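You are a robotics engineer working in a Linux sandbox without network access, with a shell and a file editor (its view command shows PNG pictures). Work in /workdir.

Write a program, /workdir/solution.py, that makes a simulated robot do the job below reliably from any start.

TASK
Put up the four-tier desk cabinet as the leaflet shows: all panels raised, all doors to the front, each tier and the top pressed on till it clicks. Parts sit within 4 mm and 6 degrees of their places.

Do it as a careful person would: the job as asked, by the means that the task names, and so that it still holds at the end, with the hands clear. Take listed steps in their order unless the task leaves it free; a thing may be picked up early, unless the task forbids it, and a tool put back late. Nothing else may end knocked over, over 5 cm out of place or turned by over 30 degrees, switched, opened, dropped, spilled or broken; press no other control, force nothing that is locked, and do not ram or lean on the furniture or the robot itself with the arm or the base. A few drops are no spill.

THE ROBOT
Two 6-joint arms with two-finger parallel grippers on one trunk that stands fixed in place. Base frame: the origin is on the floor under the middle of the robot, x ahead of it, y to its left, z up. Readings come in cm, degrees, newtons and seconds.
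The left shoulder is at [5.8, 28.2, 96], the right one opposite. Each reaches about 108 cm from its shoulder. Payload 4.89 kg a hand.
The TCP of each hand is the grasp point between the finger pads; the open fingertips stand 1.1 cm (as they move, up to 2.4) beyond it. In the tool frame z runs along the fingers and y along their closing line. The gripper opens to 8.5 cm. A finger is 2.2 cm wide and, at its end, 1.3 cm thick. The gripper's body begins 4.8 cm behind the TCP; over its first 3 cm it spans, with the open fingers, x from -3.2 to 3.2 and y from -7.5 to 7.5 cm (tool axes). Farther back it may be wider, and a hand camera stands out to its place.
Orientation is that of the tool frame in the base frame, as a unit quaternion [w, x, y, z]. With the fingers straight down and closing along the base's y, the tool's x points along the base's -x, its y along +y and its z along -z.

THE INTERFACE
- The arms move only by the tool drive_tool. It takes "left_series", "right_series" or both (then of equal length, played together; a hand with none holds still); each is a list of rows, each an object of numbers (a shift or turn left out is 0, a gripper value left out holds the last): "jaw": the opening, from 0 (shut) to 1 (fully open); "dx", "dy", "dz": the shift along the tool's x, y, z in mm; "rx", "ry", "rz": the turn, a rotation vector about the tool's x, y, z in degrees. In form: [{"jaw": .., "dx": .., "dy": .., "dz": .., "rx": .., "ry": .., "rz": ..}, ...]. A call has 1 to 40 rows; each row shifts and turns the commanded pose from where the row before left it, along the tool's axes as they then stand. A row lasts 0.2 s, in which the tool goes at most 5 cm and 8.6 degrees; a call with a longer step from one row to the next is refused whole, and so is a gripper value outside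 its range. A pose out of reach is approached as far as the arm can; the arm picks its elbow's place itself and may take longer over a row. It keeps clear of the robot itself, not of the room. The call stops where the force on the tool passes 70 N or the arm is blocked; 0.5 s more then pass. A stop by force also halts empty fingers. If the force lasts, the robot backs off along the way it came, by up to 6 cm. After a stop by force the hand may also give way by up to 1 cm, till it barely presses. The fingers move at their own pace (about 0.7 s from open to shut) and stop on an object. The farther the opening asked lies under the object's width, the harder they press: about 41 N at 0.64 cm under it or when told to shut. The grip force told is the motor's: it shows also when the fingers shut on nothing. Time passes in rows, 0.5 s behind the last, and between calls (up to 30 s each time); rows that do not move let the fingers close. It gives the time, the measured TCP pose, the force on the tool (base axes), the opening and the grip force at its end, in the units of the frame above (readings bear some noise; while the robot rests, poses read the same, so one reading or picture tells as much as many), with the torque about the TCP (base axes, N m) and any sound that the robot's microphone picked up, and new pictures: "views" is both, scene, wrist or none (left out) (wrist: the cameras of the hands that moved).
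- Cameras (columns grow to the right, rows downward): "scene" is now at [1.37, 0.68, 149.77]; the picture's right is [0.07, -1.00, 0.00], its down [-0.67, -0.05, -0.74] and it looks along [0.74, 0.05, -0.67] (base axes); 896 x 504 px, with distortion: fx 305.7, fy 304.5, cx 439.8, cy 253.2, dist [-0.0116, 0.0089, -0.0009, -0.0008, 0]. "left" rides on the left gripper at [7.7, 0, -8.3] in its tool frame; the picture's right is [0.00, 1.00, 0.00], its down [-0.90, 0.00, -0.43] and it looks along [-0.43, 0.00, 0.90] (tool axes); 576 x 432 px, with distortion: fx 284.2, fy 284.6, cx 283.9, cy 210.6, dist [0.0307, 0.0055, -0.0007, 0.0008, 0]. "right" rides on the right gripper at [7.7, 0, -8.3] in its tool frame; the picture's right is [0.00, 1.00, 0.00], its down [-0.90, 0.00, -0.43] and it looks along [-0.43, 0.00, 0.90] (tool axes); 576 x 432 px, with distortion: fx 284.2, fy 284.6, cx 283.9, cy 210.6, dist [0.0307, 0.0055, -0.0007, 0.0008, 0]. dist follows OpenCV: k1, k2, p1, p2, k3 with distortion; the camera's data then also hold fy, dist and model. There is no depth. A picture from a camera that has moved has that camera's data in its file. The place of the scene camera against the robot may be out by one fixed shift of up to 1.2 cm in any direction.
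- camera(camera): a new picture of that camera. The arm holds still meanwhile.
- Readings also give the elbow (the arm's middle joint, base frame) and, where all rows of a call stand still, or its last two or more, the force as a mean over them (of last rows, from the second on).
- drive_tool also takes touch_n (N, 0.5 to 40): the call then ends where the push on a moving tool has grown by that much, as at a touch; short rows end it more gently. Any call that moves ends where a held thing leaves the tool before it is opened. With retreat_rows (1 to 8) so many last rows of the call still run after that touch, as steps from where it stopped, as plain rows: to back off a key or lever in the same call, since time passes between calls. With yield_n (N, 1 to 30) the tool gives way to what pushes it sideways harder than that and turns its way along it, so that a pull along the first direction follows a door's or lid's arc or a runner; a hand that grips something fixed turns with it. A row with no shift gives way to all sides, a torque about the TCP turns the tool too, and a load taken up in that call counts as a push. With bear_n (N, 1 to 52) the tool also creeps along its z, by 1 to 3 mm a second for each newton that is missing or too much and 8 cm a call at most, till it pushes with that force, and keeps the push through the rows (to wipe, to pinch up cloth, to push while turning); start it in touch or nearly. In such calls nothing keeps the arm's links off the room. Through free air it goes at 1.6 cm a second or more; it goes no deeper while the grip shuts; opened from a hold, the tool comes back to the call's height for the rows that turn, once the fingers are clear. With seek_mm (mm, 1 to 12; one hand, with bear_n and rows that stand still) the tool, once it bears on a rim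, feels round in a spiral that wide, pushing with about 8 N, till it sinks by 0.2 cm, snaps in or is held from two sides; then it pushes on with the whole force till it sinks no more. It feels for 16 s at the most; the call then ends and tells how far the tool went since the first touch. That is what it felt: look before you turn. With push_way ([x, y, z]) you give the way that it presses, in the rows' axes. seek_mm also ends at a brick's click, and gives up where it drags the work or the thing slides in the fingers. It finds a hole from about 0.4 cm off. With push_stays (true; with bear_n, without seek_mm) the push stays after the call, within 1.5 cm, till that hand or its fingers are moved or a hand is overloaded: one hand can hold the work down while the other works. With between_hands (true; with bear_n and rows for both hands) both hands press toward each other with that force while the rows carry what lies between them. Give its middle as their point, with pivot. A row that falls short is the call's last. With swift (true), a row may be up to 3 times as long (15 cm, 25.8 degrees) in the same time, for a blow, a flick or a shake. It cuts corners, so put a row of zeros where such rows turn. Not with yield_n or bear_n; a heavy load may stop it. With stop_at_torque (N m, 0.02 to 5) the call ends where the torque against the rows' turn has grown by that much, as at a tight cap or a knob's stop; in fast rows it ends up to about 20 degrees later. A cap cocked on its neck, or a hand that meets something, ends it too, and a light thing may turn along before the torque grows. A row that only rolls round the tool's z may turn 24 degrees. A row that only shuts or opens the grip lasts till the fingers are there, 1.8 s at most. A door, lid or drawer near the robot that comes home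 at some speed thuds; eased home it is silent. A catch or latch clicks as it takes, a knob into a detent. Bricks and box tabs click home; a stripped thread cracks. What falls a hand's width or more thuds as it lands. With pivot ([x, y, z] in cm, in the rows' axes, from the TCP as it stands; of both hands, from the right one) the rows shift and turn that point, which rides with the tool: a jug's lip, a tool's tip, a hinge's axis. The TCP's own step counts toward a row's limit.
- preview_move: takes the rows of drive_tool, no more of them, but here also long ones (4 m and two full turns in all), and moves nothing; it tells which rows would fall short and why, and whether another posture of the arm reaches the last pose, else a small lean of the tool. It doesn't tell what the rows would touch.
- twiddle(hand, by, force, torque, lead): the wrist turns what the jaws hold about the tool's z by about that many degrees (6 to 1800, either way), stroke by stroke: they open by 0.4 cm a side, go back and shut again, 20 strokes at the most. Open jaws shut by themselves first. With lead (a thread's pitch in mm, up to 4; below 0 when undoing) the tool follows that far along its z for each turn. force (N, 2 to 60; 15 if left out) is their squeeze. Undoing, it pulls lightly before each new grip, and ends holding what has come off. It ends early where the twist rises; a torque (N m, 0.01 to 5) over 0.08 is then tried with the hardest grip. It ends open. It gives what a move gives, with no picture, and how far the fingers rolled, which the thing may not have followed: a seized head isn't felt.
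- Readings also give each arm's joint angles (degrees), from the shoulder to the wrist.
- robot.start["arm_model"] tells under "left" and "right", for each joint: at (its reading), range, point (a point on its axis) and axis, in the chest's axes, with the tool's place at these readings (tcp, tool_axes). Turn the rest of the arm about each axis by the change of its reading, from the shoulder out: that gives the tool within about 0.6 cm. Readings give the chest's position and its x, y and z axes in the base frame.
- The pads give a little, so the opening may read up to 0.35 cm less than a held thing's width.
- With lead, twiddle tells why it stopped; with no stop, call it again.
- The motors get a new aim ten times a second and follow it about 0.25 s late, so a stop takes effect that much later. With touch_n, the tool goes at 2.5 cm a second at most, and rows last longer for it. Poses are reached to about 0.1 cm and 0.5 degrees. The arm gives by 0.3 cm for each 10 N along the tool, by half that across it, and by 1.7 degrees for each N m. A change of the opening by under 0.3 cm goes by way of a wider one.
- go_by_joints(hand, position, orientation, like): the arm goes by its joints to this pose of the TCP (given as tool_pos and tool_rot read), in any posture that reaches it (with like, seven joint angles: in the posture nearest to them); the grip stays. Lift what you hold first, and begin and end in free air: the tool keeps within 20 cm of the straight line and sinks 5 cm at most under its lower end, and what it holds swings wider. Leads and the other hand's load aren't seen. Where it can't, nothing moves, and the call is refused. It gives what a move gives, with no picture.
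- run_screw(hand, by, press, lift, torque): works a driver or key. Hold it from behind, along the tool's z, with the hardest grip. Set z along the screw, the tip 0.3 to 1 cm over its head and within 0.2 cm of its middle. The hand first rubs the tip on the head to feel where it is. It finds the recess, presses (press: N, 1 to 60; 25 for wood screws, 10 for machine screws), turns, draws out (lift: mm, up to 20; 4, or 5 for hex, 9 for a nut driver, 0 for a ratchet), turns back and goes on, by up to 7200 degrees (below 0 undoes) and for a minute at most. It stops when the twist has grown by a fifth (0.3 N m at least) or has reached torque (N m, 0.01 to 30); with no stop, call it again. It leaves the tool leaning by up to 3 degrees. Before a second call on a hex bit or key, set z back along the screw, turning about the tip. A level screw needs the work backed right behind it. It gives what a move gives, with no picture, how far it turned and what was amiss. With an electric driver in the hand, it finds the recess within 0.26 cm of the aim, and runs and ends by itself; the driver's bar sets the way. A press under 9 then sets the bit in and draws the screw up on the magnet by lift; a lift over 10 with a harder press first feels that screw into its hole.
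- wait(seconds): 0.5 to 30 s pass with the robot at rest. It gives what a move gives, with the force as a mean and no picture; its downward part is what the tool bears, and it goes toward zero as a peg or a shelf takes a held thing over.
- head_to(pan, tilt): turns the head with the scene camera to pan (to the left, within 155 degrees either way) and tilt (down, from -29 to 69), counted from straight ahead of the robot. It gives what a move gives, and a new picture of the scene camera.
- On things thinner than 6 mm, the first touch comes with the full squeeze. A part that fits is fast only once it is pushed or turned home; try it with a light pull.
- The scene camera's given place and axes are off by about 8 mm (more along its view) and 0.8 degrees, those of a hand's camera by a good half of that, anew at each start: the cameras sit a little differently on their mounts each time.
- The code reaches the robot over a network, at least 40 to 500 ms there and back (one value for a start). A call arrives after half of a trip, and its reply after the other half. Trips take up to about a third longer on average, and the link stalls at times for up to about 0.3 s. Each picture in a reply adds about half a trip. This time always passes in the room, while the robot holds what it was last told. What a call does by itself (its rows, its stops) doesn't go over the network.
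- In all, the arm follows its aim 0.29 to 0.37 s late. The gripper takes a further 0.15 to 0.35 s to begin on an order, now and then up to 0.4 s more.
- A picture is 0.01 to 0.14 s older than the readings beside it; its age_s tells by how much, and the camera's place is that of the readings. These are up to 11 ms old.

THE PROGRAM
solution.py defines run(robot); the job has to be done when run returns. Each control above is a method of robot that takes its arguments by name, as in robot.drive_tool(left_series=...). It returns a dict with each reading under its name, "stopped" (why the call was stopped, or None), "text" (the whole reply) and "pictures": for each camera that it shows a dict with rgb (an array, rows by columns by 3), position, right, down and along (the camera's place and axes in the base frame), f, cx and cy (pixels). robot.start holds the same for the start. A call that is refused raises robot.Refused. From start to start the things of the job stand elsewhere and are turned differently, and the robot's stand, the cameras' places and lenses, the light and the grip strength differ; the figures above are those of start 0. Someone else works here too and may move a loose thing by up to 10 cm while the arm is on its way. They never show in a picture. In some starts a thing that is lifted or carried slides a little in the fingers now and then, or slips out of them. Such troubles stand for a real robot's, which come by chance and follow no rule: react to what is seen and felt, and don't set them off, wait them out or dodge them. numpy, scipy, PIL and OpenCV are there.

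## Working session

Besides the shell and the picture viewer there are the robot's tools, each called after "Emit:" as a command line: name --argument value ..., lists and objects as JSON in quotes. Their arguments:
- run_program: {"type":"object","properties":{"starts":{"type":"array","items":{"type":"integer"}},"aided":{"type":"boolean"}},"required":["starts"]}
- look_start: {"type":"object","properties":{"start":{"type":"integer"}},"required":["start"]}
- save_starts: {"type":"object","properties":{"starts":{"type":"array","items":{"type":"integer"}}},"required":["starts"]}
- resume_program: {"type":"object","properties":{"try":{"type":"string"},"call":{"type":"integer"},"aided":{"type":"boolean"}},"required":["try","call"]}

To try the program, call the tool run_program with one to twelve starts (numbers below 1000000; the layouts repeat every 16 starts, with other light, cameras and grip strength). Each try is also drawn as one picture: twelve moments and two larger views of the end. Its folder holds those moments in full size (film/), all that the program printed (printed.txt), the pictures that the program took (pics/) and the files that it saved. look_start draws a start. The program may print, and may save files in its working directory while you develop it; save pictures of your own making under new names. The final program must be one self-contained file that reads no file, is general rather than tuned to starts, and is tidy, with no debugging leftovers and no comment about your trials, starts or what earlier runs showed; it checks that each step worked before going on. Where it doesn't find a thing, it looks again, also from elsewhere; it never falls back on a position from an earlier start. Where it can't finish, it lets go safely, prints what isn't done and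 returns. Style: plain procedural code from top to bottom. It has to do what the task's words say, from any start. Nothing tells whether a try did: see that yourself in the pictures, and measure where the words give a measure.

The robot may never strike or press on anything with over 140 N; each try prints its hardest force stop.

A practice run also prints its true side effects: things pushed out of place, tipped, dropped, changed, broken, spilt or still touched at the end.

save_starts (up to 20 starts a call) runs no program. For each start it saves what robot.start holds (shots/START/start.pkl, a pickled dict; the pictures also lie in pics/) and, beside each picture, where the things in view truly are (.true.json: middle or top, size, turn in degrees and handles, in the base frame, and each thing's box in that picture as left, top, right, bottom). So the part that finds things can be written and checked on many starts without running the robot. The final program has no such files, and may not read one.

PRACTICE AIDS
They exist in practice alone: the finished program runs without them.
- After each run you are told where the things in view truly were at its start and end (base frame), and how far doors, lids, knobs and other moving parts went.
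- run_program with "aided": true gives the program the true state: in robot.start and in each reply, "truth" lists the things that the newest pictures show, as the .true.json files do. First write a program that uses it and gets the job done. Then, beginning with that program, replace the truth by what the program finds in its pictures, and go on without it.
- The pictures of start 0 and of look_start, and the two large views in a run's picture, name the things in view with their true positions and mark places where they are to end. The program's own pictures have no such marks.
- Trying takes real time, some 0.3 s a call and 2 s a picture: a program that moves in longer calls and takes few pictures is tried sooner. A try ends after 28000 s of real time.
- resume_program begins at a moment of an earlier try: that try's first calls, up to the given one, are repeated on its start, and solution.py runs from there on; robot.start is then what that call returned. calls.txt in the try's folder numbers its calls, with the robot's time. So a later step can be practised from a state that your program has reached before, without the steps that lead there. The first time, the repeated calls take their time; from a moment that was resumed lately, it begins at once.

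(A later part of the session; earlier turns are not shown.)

Emit:
run_program --starts '[1,2,4,7,9,12]' --aided true

```text
start 1: the program ran to its end; ended at 46 s after 30 calls; force stops 0; side effects: none; picture: runs/013_start1/film.png
truly, at the start (base frame, cm): white desk tier middle [80.3, 2.2, 75.2], turned -90.0 degrees; blue desk tier middle [75.9, 24.0, 75.2], turned -91.0 degrees; green desk tier middle [76.3, -21.0, 75.2], turned -93.0 degrees; pink desk tier middle [96.7, 24.9, 75.2], turned -91.0 degrees; desk cabinet top middle [94.4, -25.9, 75.3], turned -88.0 degrees; blue desk tier right door middle [72.1, 20.0, 75.3], turned to -0.0 degrees (shut 0.0, open 95.0); green desk tier right door middle [72.4, -24.8, 75.3], turned to -0.0 degrees (shut 0.0, open 95.0); blue desk tier door frame middle [71.7, 24.0, 75.2], turned to -0.0 degrees (shut 0.0, open 90.0); green desk tier right side panel middle [75.9, -27.2, 75.8], turned to -0.0 degrees (shut 0.0, open 90.0); green desk tier door frame middle [72.2, -20.7, 75.2], turned to -0.0 degrees (shut 0.0, open 90.0); blue desk tier left door middle [72.2, 28.1, 75.3], turned to -0.0 degrees (shut 0.0, open 95.0); blue desk tier right side panel middle [75.7, 17.7, 75.8], turned to -0.0 degrees (shut 0.0, open 90.0); green desk tier left door middle [72.8, -16.7, 75.3], turned to -0.0 degrees (shut 0.0, open 95.0); blue desk tier left side panel middle [76.0, 30.2, 75.8], turned to -0.0 degrees (shut 0.0, open 90.0); green desk tier back panel middle [80.1, -21.2, 75.2], turned to -0.0 degrees (shut 0.0, open 90.0); green desk tier left side panel middle [76.6, -14.7, 75.8], turned to -0.0 degrees (shut 0.0, open 90.0)
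truly, at the end (base frame, cm): white desk tier middle [80.3, 2.2, 75.2], turned -90.0 degrees; blue desk tier middle [75.9, 24.0, 75.2], turned -91.0 degrees; green desk tier middle [76.3, -21.0, 75.2], turned -93.0 degrees; pink desk tier middle [96.7, 24.9, 75.2], turned -91.0 degrees; desk cabinet top middle [94.4, -25.9, 75.3], turned -88.0 degrees; green desk tier back panel middle [80.1, -21.2, 75.2], turned to -0.0 degrees (shut 0.0, open 90.0); green desk tier right side panel middle [75.9, -27.2, 75.8], turned to -0.0 degrees (shut 0.0, open 90.0); green desk tier left side panel middle [76.6, -14.7, 75.8], turned to -0.0 degrees (shut 0.0, open 90.0); white desk tier right side panel middle [80.2, -4.0, 75.8], turned to -0.0 degrees (shut 0.0, open 90.0); white desk tier back panel middle [84.1, 2.2, 75.2], turned to -0.0 degrees (shut 0.0, open 90.0); white desk tier left side panel middle [80.3, 8.5, 75.8], turned to -0.0 degrees (shut 0.0, open 90.0); leaflet middle [117.3, -0.5, 87.3], turned -90.0 degrees; blue desk tier left side panel middle [76.0, 30.2, 75.8], turned to -0.0 degrees (shut 0.0, open 90.0)
truly, parts that move: blue desk tier right door turns from 0 (shut) to 95 (open) degrees: -0 at the start, -0 to -0 on the way, -0 at the end; green desk tier right door turns from 0 (shut) to 95 (open) degrees: -0 at the start, -0 to -0 on the way, -0 at the end; blue desk tier door frame turns from 0 (shut) to 90 (open) degrees: -0 at the start, -0 to -0 on the way, -0 at the end; green desk tier right side panel turns from 0 (shut) to 90 (open) degrees: -0 at the start, -0 to -0 on the way, -0 at the end; green desk tier door frame turns from 0 (shut) to 90 (open) degrees: -0 at the start, -0 to -0 on the way, -0 at the end; blue desk tier left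 door turns from 0 (shut) to 95 (open) degrees: -0 at the start, -0 to -0 on the way, -0 at the end; blue desk tier right side panel turns from 0 (shut) to 90 (open) degrees: -0 at the start, -0 to -0 on the way, -0 at the end; green desk tier left door turns from 0 (shut) to 95 (open) degrees: -0 at the start, -0 to -0 on the way, -0 at the end
['white desk tier', 'blue desk tier', 'green desk tier', 'pink desk tier', 'desk cabinet top']

start 2: the program ran to its end; ended at 47 s after 30 calls; force stops 0; side effects: none; picture: runs/013_start2/film.png
truly, at the start (base frame, cm): white desk tier middle [80.6, 3.8, 75.2], turned -94.0 degrees; blue desk tier middle [77.0, 28.5, 75.2], turned -98.0 degrees; green desk tier middle [77.8, -18.5, 75.2], turned -90.0 degrees; pink desk tier middle [100.5, 23.6, 75.2], turned -97.0 degrees; desk cabinet top middle [98.4, -21.1, 75.3], turned -7.0 degrees; blue desk tier door frame middle [72.9, 29.1, 75.2], turned to -0.0 degrees (shut 0.0, open 90.0); blue desk tier right door middle [72.7, 25.0, 75.3], turned to -0.0 degrees (shut 0.0, open 95.0); blue desk tier left door middle [73.9, 33.0, 75.3], turned to -0.0 degrees (shut 0.0, open 95.0); blue desk tier right side panel middle [76.1, 22.3, 75.8], turned to -0.0 degrees (shut 0.0, open 90.0); blue desk tier left side panel middle [77.9, 34.7, 75.8], turned to -0.0 degrees (shut 0.0, open 90.0); blue desk tier back panel middle [80.8, 27.9, 75.2], turned to -0.0 degrees (shut 0.0, open 90.0); green desk tier door frame middle [73.7, -18.5, 75.2], turned to -0.0 degrees (shut 0.0, open 90.0); green desk tier left door middle [74.1, -14.5, 75.3], turned to -0.0 degrees (shut 0.0, open 95.0); green desk tier right door middle [74.1, -22.5, 75.3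], turned to -0.0 degrees (shut 0.0, open 95.0); green desk tier left side panel middle [77.8, -12.3, 75.8], turned to -0.0 degrees (shut 0.0, open 90.0); green desk tier right side panel middle [77.8, -24.7, 75.8], turned to -0.0 degrees (shut 0.0, open 90.0)
truly, at the end (base frame, cm): white desk tier middle [80.6, 3.8, 75.2], turned -94.0 degrees; blue desk tier middle [77.0, 28.5, 75.2], turned -98.0 degrees; green desk tier middle [77.8, -18.5, 75.2], turned -90.0 degrees; pink desk tier middle [100.5, 23.6, 75.2], turned -97.0 degrees; desk cabinet top middle [98.4, -21.1, 75.3], turned -7.0 degrees; green desk tier back panel middle [81.6, -18.5, 75.2], turned to -0.0 degrees (shut 0.0, open 90.0); green desk tier right side panel middle [77.8, -24.7, 75.8], turned to -0.0 degrees (shut 0.0, open 90.0); green desk tier left side panel middle [77.8, -12.3, 75.8], turned to -0.0 degrees (shut 0.0, open 90.0); green desk tier right door middle [74.1, -22.5, 75.3], turned to -0.0 degrees (shut 0.0, open 95.0); green desk tier door frame middle [73.7, -18.5, 75.2], turned to -0.0 degrees (shut 0.0, open 90.0); green desk tier left door middle [74.1, -14.5, 75.3], turned to -0.0 degrees (shut 0.0, open 95.0); white desk tier right side panel middle [80.1, -2.5, 75.8], turned to -0.0 degrees (shut 0.0, open 90.0); white desk tier back panel middle [84.4, 3.5, 75.2], turned to -0.0 degrees (shut 0.0, open 90.0); white desk tier right door middle [76.6, 0.0, 75.3], turned to -0.0 degrees (shut 0.0, open 95.0); white desk tier door frame middle [76.5, 4.1, 75.2], turned to -0.0 degrees (shut 0.0, open 90.0); white desk tier left door middle [77.2, 8.1, 75.3], turned to -0.0 degrees (shut 0.0, open 95.0)
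truly, parts that move: blue desk tier door frame turns from 0 (shut) to 90 (open) degrees: -0 at the start, -0 to -0 on the way, -0 at the end; blue desk tier right door turns from 0 (shut) to 95 (open) degrees: -0 at the start, -0 to -0 on the way, -0 at the end; blue desk tier left door turns from 0 (shut) to 95 (open) degrees: -0 at the start, -0 to -0 on the way, -0 at the end; blue desk tier right side panel turns from 0 (shut) to 90 (open) degrees: -0 at the start, -0 to -0 on the way, -0 at the end; blue desk tier left side panel turns from 0 (shut) to 90 (open) degrees: -0 at the start, -0 to -0 on the way, -0 at the end; blue desk tier back panel turns from 0 (shut) to 90 (open) degrees: -0 at the start, -0 to -0 on the way, -0 at the end; green desk tier door frame turns from 0 (shut) to 90 (open) degrees: -0 at the start, -0 to -0 on the way, -0 at the end; green desk tier left door turns from 0 (shut) to 95 (open) degrees: -0 at the start, -0 to -0 on the way, -0 at the end
['white desk tier', 'blue desk tier', 'green desk tier', 'pink desk tier', 'desk cabinet top']

start 4: the program ran to its end; ended at 57 s after 30 calls; force stops 0; side effects: none; picture: runs/013_start4/film.png
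truly, at the start (base frame, cm): white desk tier middle [74.4, -5.9, 75.2], turned -88.0 degrees; blue desk tier middle [71.0, 18.3, 75.2], turned -89.0 degrees; green desk tier middle [72.5, -29.9, 75.2], turned -88.0 degrees; pink desk tier middle [94.6, 13.5, 75.2], turned -85.0 degrees; desk cabinet top middle [95.9, -30.9, 75.3], turned -100.0 degrees; green desk tier right door middle [68.9, -34.1, 75.3], turned to -0.0 degrees (shut 0.0, open 95.0); green desk tier right side panel middle [72.7, -36.2, 75.8], turned to -0.0 degrees (shut 0.0, open 90.0); green desk tier door frame middle [68.4, -30.1, 75.2], turned to -0.0 degrees (shut 0.0, open 90.0); green desk tier left door middle [68.7, -26.0, 75.3], turned to -0.0 degrees (shut 0.0, open 95.0); green desk tier back panel middle [76.3, -29.8, 75.2], turned to -0.0 degrees (shut 0.0, open 90.0); green desk tier left side panel middle [72.3, -23.7, 75.8], turned to -0.0 degrees (shut 0.0, open 90.0); blue desk tier door frame middle [66.9, 18.2, 75.2], turned to -0.0 degrees (shut 0.0, open 90.0); blue desk tier left door middle [67.2, 22.3, 75.3], turned to -0.0 degrees (shut 0.0, open 95.0); blue desk tier right door middle [67.3, 14.2, 75.3], turned to -0.0 degrees (shut 0.0, open 95.0); blue desk tier left side panel middle [70.9, 24.5, 75.8], turned to -0.0 degrees (shut 0.0, open 90.0); blue desk tier right side panel middle [71.1, 12.0, 75.8], turned to -0.0 degrees (shut 0.0, open 90.0)
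truly, at the end (base frame, cm): white desk tier middle [74.4, -5.9, 75.2], turned -88.0 degrees; blue desk tier middle [71.0, 18.3, 75.2], turned -89.0 degrees; green desk tier middle [72.5, -29.9, 75.2], turned -88.0 degrees; pink desk tier middle [94.6, 13.5, 75.2], turned -85.0 degrees; desk cabinet top middle [95.9, -30.9, 75.3], turned -100.0 degrees; green desk tier back panel middle [76.3, -29.8, 75.2], turned to -0.0 degrees (shut 0.0, open 90.0); green desk tier right side panel middle [72.7, -36.2, 75.8], turned to -0.0 degrees (shut 0.0, open 90.0); green desk tier left side panel middle [72.3, -23.7, 75.8], turned to -0.0 degrees (shut 0.0, open 90.0); green desk tier right door middle [68.9, -34.1, 75.3], turned to -0.0 degrees (shut 0.0, open 95.0); green desk tier door frame middle [68.4, -30.1, 75.2], turned to -0.0 degrees (shut 0.0, open 90.0); green desk tier left door middle [68.7, -26.0, 75.3], turned to -0.0 degrees (shut 0.0, open 95.0); white desk tier right side panel middle [74.6, -12.2, 75.8], turned to -0.0 degrees (shut 0.0, open 90.0); white desk tier back panel middle [78.2, -5.8, 75.2], turned to -0.0 degrees (shut 0.0, open 90.0); white desk tier right door middle [70.8, -10.1, 75.3], turned to -0.0 degrees (shut 0.0, open 95.0); white desk tier door frame middle [70.3, -6.1, 75.2], turned to -0.0 degrees (shut 0.0, open 90.0); white desk tier left door middle [70.5, -2.0, 75.3], turned to -0.0 degrees (shut 0.0, open 95.0)
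truly, parts that move: green desk tier right door turns from 0 (shut) to 95 (open) degrees: -0 at the start, -0 to -0 on the way, -0 at the end; green desk tier right side panel turns from 0 (shut) to 90 (open) degrees: -0 at the start, -0 to -0 on the way, -0 at the end; green desk tier door frame turns from 0 (shut) to 90 (open) degrees: -0 at the start, -0 to -0 on the way, -0 at the end; green desk tier left door turns from 0 (shut) to 95 (open) degrees: -0 at the start, -0 to -0 on the way, -0 at the end; green desk tier back panel turns from 0 (shut) to 90 (open) degrees: -0 at the start, -0 to -0 on the way, -0 at the end; green desk tier left side panel turns from 0 (shut) to 90 (open) degrees: -0 at the start, -0 to -0 on the way, -0 at the end; blue desk tier door frame turns from 0 (shut) to 90 (open) degrees: -0 at the start, -0 to -0 on the way, -0 at the end; blue desk tier left door turns from 0 (shut) to 95 (open) degrees: -0 at the start, -0 to -0 on the way, -0 at the end
['white desk tier', 'blue desk tier', 'green desk tier', 'pink desk tier', 'desk cabinet top']

start 7: the program ran to its end; ended at 57 s after 30 calls; force stops 0; side effects: none; picture: runs/013_start7/film.png
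truly, at the start (base frame, cm): white desk tier middle [77.6, -10.2, 75.2], turned -85.0 degrees; blue desk tier middle [73.4, 13.4, 75.2], turned -86.0 degrees; green desk tier middle [71.7, -34.0, 75.2], turned -88.0 degrees; pink desk tier middle [93.5, 14.1, 75.2], turned -95.0 degrees; desk cabinet top middle [92.3, -32.6, 75.3], turned -3.0 degrees; green desk tier right door middle [68.1, -38.1, 75.3], turned to -0.0 degrees (shut 0.0, open 95.0); green desk tier right side panel middle [71.9, -40.2, 75.8], turned to -0.0 degrees (shut 0.0, open 90.0); green desk tier door frame middle [67.6, -34.1, 75.2], turned to -0.0 degrees (shut 0.0, open 90.0); green desk tier left door middle [67.8, -30.1, 75.3], turned to -0.0 degrees (shut 0.0, open 95.0); green desk tier back panel middle [75.5, -33.8, 75.2], turned to -0.0 degrees (shut 0.0, open 90.0); green desk tier left side panel middle [71.5, -27.7, 75.8], turned to -0.0 degrees (shut 0.0, open 90.0); blue desk tier left door middle [69.4, 17.1, 75.3], turned to -0.0 degrees (shut 0.0, open 95.0); blue desk tier door frame middle [69.3, 13.1, 75.2], turned to -0.0 degrees (shut 0.0, open 90.0); blue desk tier right door middle [70.0, 9.1, 75.3], turned to -0.0 degrees (shut 0.0, open 95.0); blue desk tier left side panel middle [72.9, 19.6, 75.8], turned to -0.0 degrees (shut 0.0, open 90.0); blue desk tier right side panel middle [73.9, 7.2, 75.8], turned to -0.0 degrees (shut 0.0, open 90.0)
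truly, at the end (base frame, cm): white desk tier middle [77.6, -10.2, 75.2], turned -85.0 degrees; blue desk tier middle [73.4, 13.4, 75.2], turned -86.0 degrees; green desk tier middle [71.7, -34.0, 75.2], turned -88.0 degrees; pink desk tier middle [93.5, 14.1, 75.2], turned -95.0 degrees; desk cabinet top middle [92.3, -32.6, 75.3], turned -3.0 degrees; green desk tier back panel middle [75.5, -33.8, 75.2], turned to -0.0 degrees (shut 0.0, open 90.0); green desk tier left side panel middle [71.5, -27.7, 75.8], turned to -0.0 degrees (shut 0.0, open 90.0); green desk tier right side panel middle [71.9, -40.2, 75.8], turned to -0.0 degrees (shut 0.0, open 90.0); white desk tier right side panel middle [78.1, -16.4, 75.8], turned to -0.0 degrees (shut 0.0, open 90.0); white desk tier right door middle [74.2, -14.5, 75.3], turned to -0.0 degrees (shut 0.0, open 95.0); white desk tier back panel middle [81.4, -9.9, 75.2], turned to -0.0 degrees (shut 0.0, open 90.0); white desk tier door frame middle [73.5, -10.5, 75.2], turned to -0.0 degrees (shut 0.0, open 90.0); white desk tier left side panel middle [77.1, -4.0, 75.8], turned to -0.0 degrees (shut 0.0, open 90.0); leaflet middle [115.2, -6.0, 87.3], turned -91.0 degrees; pink desk tier right side panel middle [93.0, 7.8, 75.8], turned to -0.0 degrees (shut 0.0, open 90.0); blue desk tier right side panel middle [73.9, 7.2, 75.8], turned to -0.0 degrees (shut 0.0, open 90.0)
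truly, parts that move: green desk tier right door turns from 0 (shut) to 95 (open) degrees: -0 at the start, -0 to -0 on the way, -0 at the end; green desk tier right side panel turns from 0 (shut) to 90 (open) degrees: -0 at the start, -0 to -0 on the way, -0 at the end; green desk tier door frame turns from 0 (shut) to 90 (open) degrees: -0 at the start, -0 to -0 on the way, -0 at the end; green desk tier left door turns from 0 (shut) to 95 (open) degrees: -0 at the start, -0 to -0 on the way, -0 at the end; green desk tier back panel turns from 0 (shut) to 90 (open) degrees: -0 at the start, -0 to -0 on the way, -0 at the end; green desk tier left side panel turns from 0 (shut) to 90 (open) degrees: -0 at the start, -0 to -0 on the way, -0 at the end; blue desk tier left door turns from 0 (shut) to 95 (open) degrees: -0 at the start, -0 to -0 on the way, -0 at the end; blue desk tier door frame turns from 0 (shut) to 90 (open) degrees: -0 at the start, -0 to -0 on the way, -0 at the end
['white desk tier', 'blue desk tier', 'green desk tier', 'pink desk tier', 'desk cabinet top']

start 9: the program ran to its end; ended at 53 s after 30 calls; force stops 0; side effects: none; picture: runs/013_start9/film.png
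truly, at the start (base frame, cm): white desk tier middle [78.3, 0.4, 75.2], turned -71.0 degrees; blue desk tier middle [72.8, 24.3, 75.2], turned -89.0 degrees; green desk tier middle [73.8, -23.4, 75.2], turned -90.0 degrees; pink desk tier middle [92.5, 25.6, 75.2], turned -100.0 degrees; desk cabinet top middle [91.2, -26.5, 75.3], turned -91.0 degrees; green desk tier right door middle [70.0, -27.4, 75.3], turned to -0.0 degrees (shut 0.0, open 95.0); green desk tier door frame middle [69.7, -23.4, 75.2], turned to -0.0 degrees (shut 0.0, open 90.0); green desk tier right side panel middle [73.7, -29.7, 75.8], turned to -0.0 degrees (shut 0.0, open 90.0); green desk tier left door middle [70.1, -19.4, 75.3], turned to -0.0 degrees (shut 0.0, open 95.0); green desk tier left side panel middle [73.8, -17.2, 75.8], turned to -0.0 degrees (shut 0.0, open 90.0); green desk tier back panel middle [77.6, -23.5, 75.2], turned to -0.0 degrees (shut 0.0, open 90.0); blue desk tier right door middle [69.1, 20.2, 75.3], turned to -0.0 degrees (shut 0.0, open 95.0); blue desk tier door frame middle [68.7, 24.3, 75.2], turned to -0.0 degrees (shut 0.0, open 90.0); blue desk tier left door middle [69.0, 28.3, 75.3], turned to -0.0 degrees (shut 0.0, open 95.0); blue desk tier right side panel middle [72.9, 18.1, 75.8], turned to -0.0 degrees (shut 0.0, open 90.0); blue desk tier left side panel middle [72.7, 30.6, 75.8], turned to -0.0 degrees (shut 0.0, open 90.0)
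truly, at the end (base frame, cm): white desk tier middle [78.3, 0.4, 75.2], turned -71.0 degrees; blue desk tier middle [72.8, 24.3, 75.2], turned -89.0 degrees; green desk tier middle [73.8, -23.4, 75.2], turned -90.0 degrees; pink desk tier middle [92.5, 25.6, 75.2], turned -100.0 degrees; desk cabinet top middle [91.2, -26.5, 75.3], turned -91.0 degrees; green desk tier back panel middle [77.6, -23.5, 75.2], turned to -0.0 degrees (shut 0.0, open 90.0); green desk tier right side panel middle [73.7, -29.7, 75.8], turned to -0.0 degrees (shut 0.0, open 90.0); green desk tier left side panel middle [73.8, -17.2, 75.8], turned to -0.0 degrees (shut 0.0, open 90.0); white desk tier right side panel middle [80.3, -5.5, 75.8], turned to -0.0 degrees (shut 0.0, open 90.0); white desk tier right door middle [76.1, -4.6, 75.3], turned to -0.0 degrees (shut 0.0, open 95.0); white desk tier door frame middle [74.4, -0.9, 75.2], turned to -0.0 degrees (shut 0.0, open 90.0); white desk tier back panel middle [81.9, 1.6, 75.2], turned to -0.0 degrees (shut 0.0, open 90.0); leaflet middle [112.4, -8.7, 87.3], turned -91.0 degrees; white desk tier left side panel middle [76.2, 6.3, 75.8], turned to -0.0 degrees (shut 0.0, open 90.0); blue desk tier left side panel middle [72.7, 30.6, 75.8], turned to -0.0 degrees (shut 0.0, open 90.0)
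truly, parts that move: green desk tier right door turns from 0 (shut) to 95 (open) degrees: -0 at the start, -0 to -0 on the way, -0 at the end; green desk tier door frame turns from 0 (shut) to 90 (open) degrees: -0 at the start, -0 to -0 on the way, -0 at the end; green desk tier right side panel turns from 0 (shut) to 90 (open) degrees: -0 at the start, -0 to -0 on the way, -0 at the end; green desk tier left door turns from 0 (shut) to 95 (open) degrees: -0 at the start, -0 to -0 on the way, -0 at the end; green desk tier left side panel turns from 0 (shut) to 90 (open) degrees: -0 at the start, -0 to -0 on the way, -0 at the end; green desk tier back panel turns from 0 (shut) to 90 (open) degrees: -0 at the start, -0 to -0 on the way, -0 at the end; blue desk tier right door turns from 0 (shut) to 95 (open) degrees: -0 at the start, -0 to -0 on the way, -0 at the end; blue desk tier door frame turns from 0 (shut) to 90 (open) degrees: -0 at the start, -0 to -0 on the way, -0 at the end
['white desk tier', 'blue desk tier', 'green desk tier', 'pink desk tier', 'desk cabinet top']

start 12: the program ran to its end; ended at 43 s after 30 calls; force stops 0; side effects: none; picture: runs/013_start12/film.png
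truly, at the start (base frame, cm): white desk tier middle [76.0, -10.5, 75.2], turned -91.0 degrees; blue desk tier middle [73.5, 12.8, 75.2], turned -86.0 degrees; green desk tier middle [72.6, -33.5, 75.2], turned -93.0 degrees; pink desk tier middle [93.4, 19.1, 75.2], turned -76.0 degrees; desk cabinet top middle [92.8, -36.2, 75.3], turned -104.0 degrees; green desk tier left side panel middle [72.9, -27.3, 75.8], turned to -0.0 degrees (shut 0.0, open 90.0); green desk tier door frame middle [68.4, -33.3, 75.2], turned to -0.0 degrees (shut 0.0, open 90.0); green desk tier left door middle [69.1, -29.3, 75.3], turned to -0.0 degrees (shut 0.0, open 95.0); green desk tier right door middle [68.7, -37.4, 75.3], turned to -0.0 degrees (shut 0.0, open 95.0); green desk tier right side panel middle [72.2, -39.8, 75.8], turned to -0.0 degrees (shut 0.0, open 90.0); green desk tier back panel middle [76.4, -33.7, 75.2], turned to -0.0 degrees (shut 0.0, open 90.0); white desk tier right side panel middle [75.8, -16.7, 75.8], turned to -0.0 degrees (shut 0.0, open 90.0); white desk tier right door middle [72.2, -14.4, 75.3], turned to -0.0 degrees (shut 0.0, open 95.0); white desk tier door frame middle [71.8, -10.4, 75.2], turned to -0.0 degrees (shut 0.0, open 90.0); blue desk tier left door middle [69.6, 16.5, 75.3], turned to -0.0 degrees (shut 0.0, open 95.0); white desk tier back panel middle [79.8, -10.5, 75.2], turned to -0.0 degrees (shut 0.0, open 90.0)
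truly, at the end (base frame, cm): white desk tier middle [76.0, -10.5, 75.2], turned -91.0 degrees; blue desk tier middle [73.5, 12.8, 75.2], turned -86.0 degrees; green desk tier middle [72.6, -33.5, 75.2], turned -93.0 degrees; pink desk tier middle [93.4, 19.1, 75.2], turned -76.0 degrees; desk cabinet top middle [92.8, -36.2, 75.3], turned -104.0 degrees; green desk tier back panel middle [76.4, -33.7, 75.2], turned to -0.0 degrees (shut 0.0, open 90.0); green desk tier right side panel middle [72.2, -39.8, 75.8], turned to -0.0 degrees (shut 0.0, open 90.0); green desk tier left side panel middle [72.9, -27.3, 75.8], turned to -0.0 degrees (shut 0.0, open 90.0); white desk tier right side panel middle [75.8, -16.7, 75.8], turned to -0.0 degrees (shut 0.0, open 90.0); white desk tier back panel middle [79.8, -10.5, 75.2], turned to -0.0 degrees (shut 0.0, open 90.0); white desk tier left side panel middle [76.1, -4.2, 75.8], turned to -0.0 degrees (shut 0.0, open 90.0); leaflet middle [115.0, -4.1, 87.3], turned -90.0 degrees
truly, parts that move: green desk tier left side panel turns from 0 (shut) to 90 (open) degrees: -0 at the start, -0 to -0 on the way, -0 at the end; green desk tier door frame turns from 0 (shut) to 90 (open) degrees: -0 at the start, -0 to -0 on the way, -0 at the end; green desk tier left door turns from 0 (shut) to 95 (open) degrees: -0 at the start, -0 to -0 on the way, -0 at the end; green desk tier right door turns from 0 (shut) to 95 (open) degrees: -0 at the start, -0 to -0 on the way, -0 at the end; green desk tier right side panel turns from 0 (shut) to 90 (open) degrees: -0 at the start, -0 to -0 on the way, -0 at the end; green desk tier back panel turns from 0 (shut) to 90 (open) degrees: -0 at the start, -0 to -0 on the way, -0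 at the end; white desk tier right side panel turns from 0 (shut) to 90 (open) degrees: -0 at the start, -0 to -0 on the way, -0 at the end; white desk tier right door turns from 0 (shut) to 95 (open) degrees: -0 at the start, -0 to -0 on the way, -0 at the end
['white desk tier', 'blue desk tier', 'green desk tier', 'pink desk tier', 'desk cabinet top']
```

```bash
cd /workdir; ls runs
```

```text
002_start0
003_start0
004_start0
005_start0
006_start0
006_start3
007_start0
008_start0
009_start0
010_start0
011_start0
012_start0
013_start1
013_start12
013_start2
013_start4
013_start7
013_start9
```

```bash
cd /workdir && python -c "
import cv2,numpy as np
rows=[]
for s in [1,2,4,7,9,12]:
    ims=[cv2.imread('runs/013_start%d/%s.png'%(s,f)) for f in ['left_survey','right_survey','left_n1','right_b']]
    rows.append(np.hstack(ims))
im=np.vstack(rows); cv2.imwrite('pics/m1.png',cv2.resize(im,None,fx=.75,fy=.75,interpolation=cv2.INTER_AREA))
"
```

```text
(no output)
```

View /workdir/pics/m1.png

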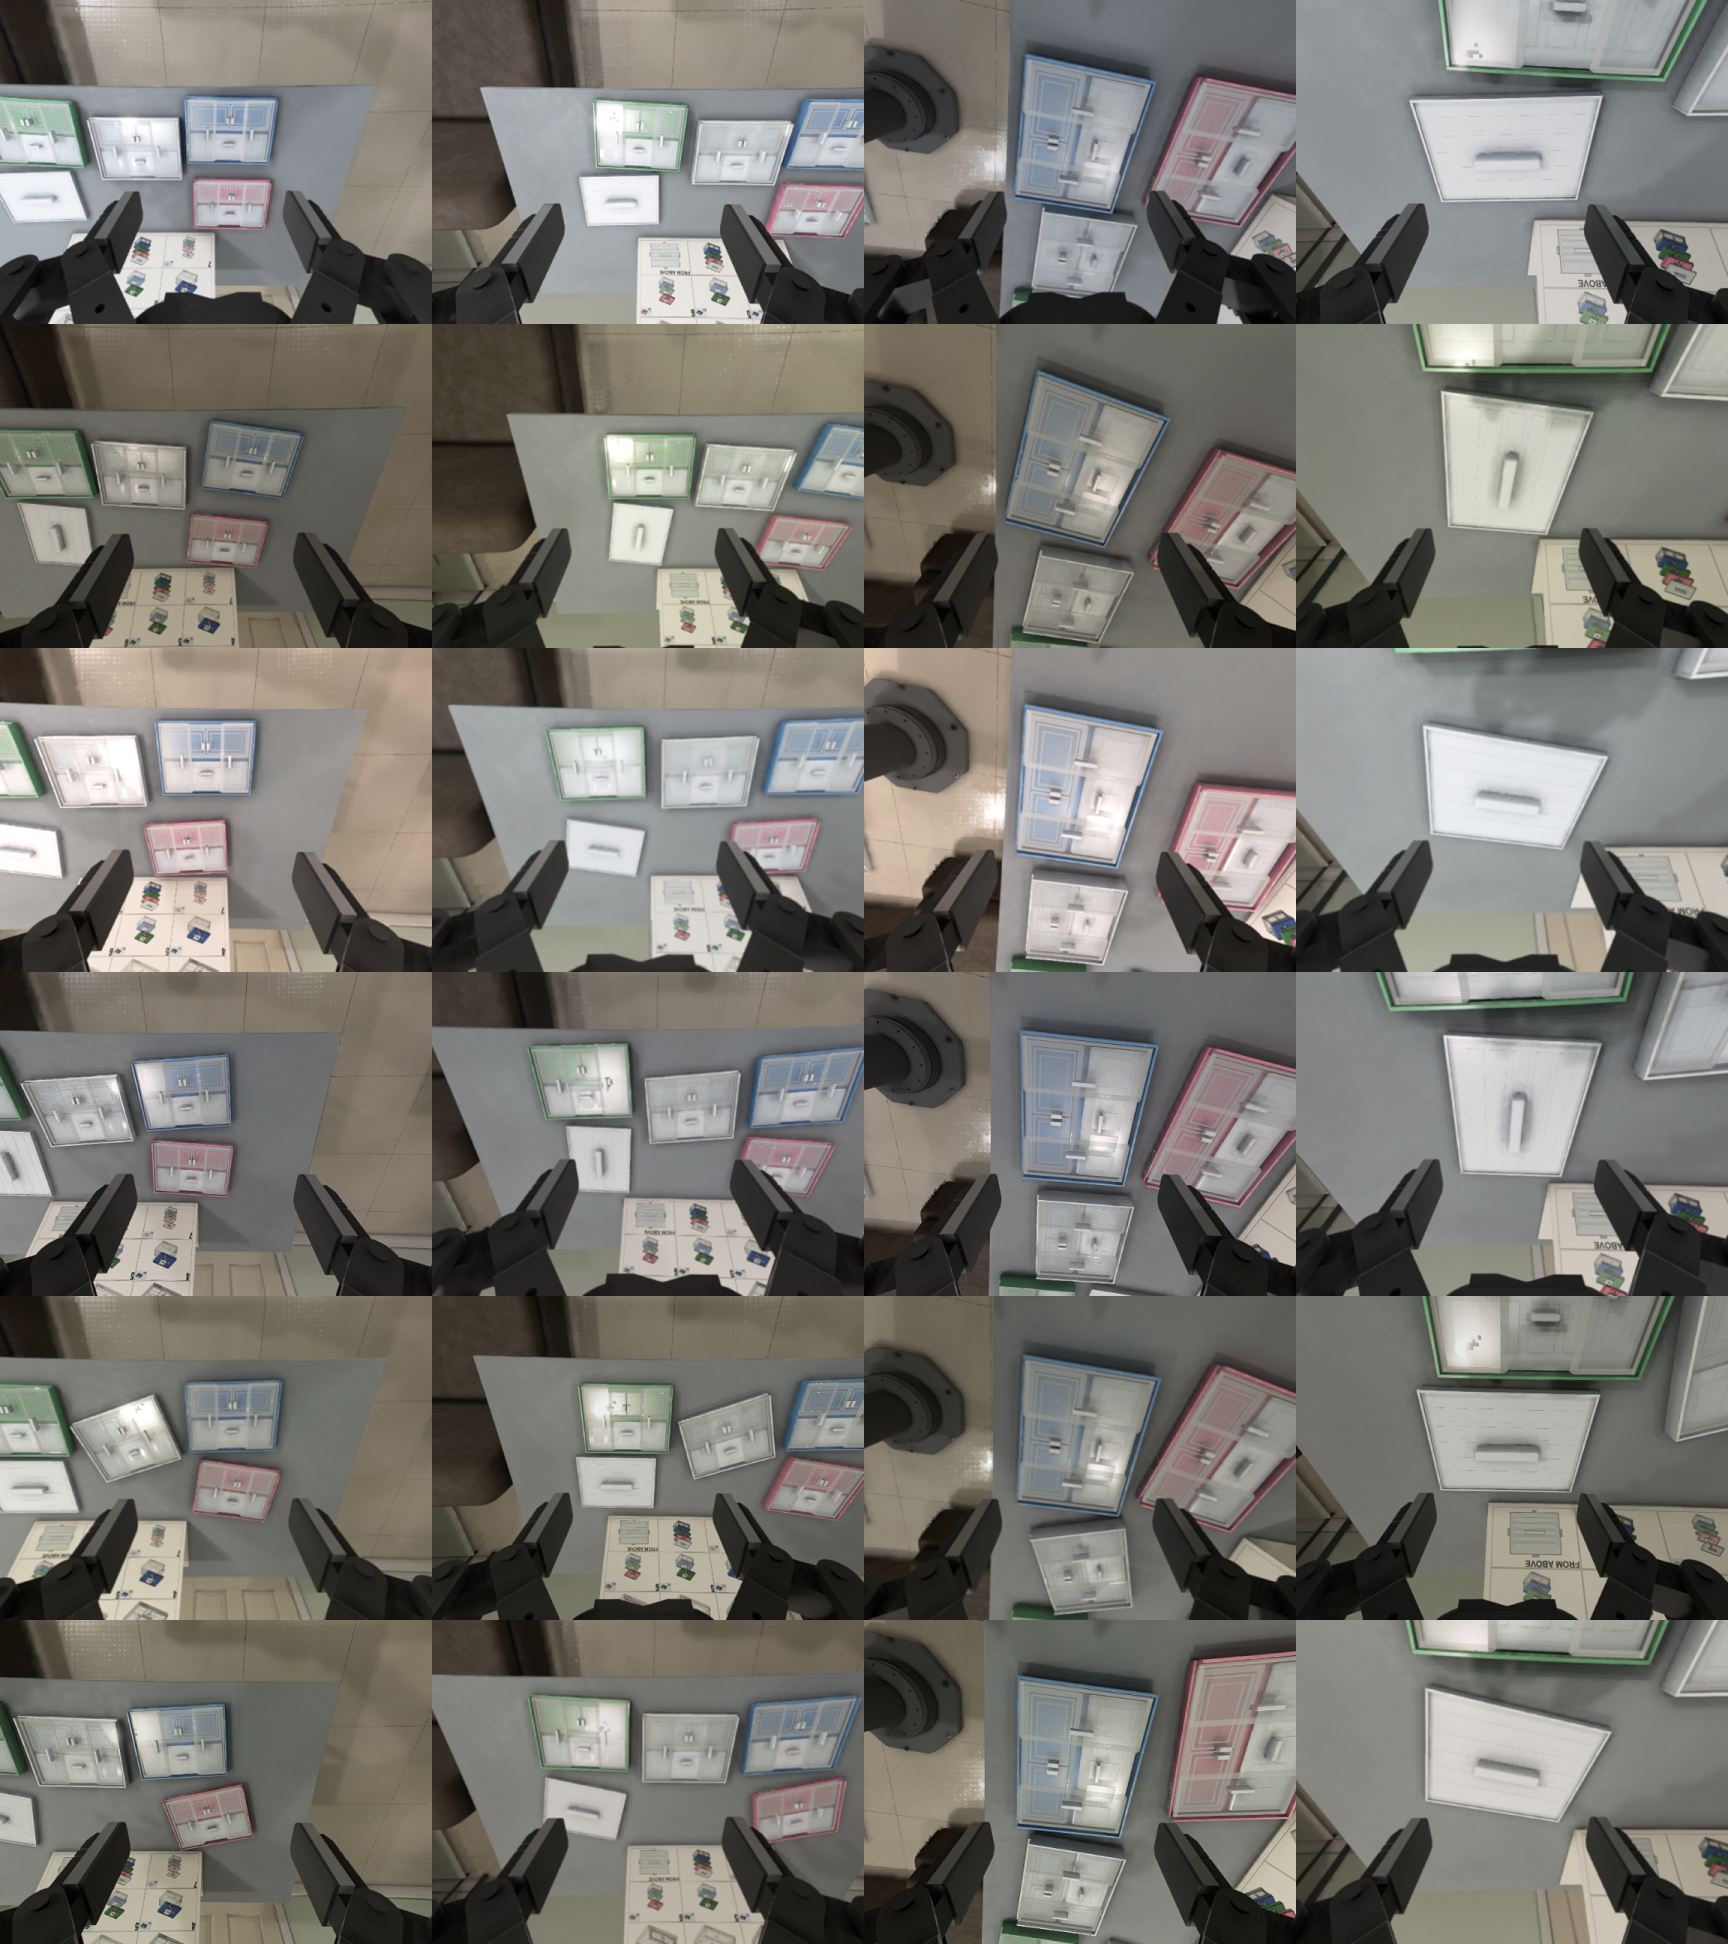

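```bash
cd /workdir && python -c "
import cv2,numpy as np
def crop(f,b,s): 
    im=cv2.imread('runs/%s.png'%f)[b[1]:b[3],b[0]:b[2]]; return cv2.resize(im,None,fx=s,fy=s,interpolation=cv2.INTER_CUBIC)
ims=[crop('013_start9/right_b',(135,85,435,285),2.8),crop('013_start7/right_b',(135,75,435,275),2.8),crop('013_start9/right_n3',(140,60,440,260),2.8),crop('013_start9/left_n0',(140,70,440,270),2.8)]
cv2.imwrite('pics/m1.png',np.vstack([np.hstack(ims[:2]),np.hstack(ims[2:])]))
import pickle
for t in pickle.load(open('runs/013_start9/right_b.pkl','rb'))['truth']:
    if 'top' in t['name'] or 'leaf' in t['name']: print(t)
"
```

```text
{'name': 'desk cabinet top', 'centre': [91.2, -26.5, 75.3], 'size': [20.0, 15.6, 2.7], 'yaw': -91.0, 'tilt': 0, 'foot_top_z': [74.0, 76.7]}
{'name': 'leaflet', 'centre': [112.4, -8.7, 87.3], 'size': [42.0, 19.3, 26.5], 'yaw': -91.0, 'tilt': 0, 'foot_top_z': [74.0, 100.5]}
```

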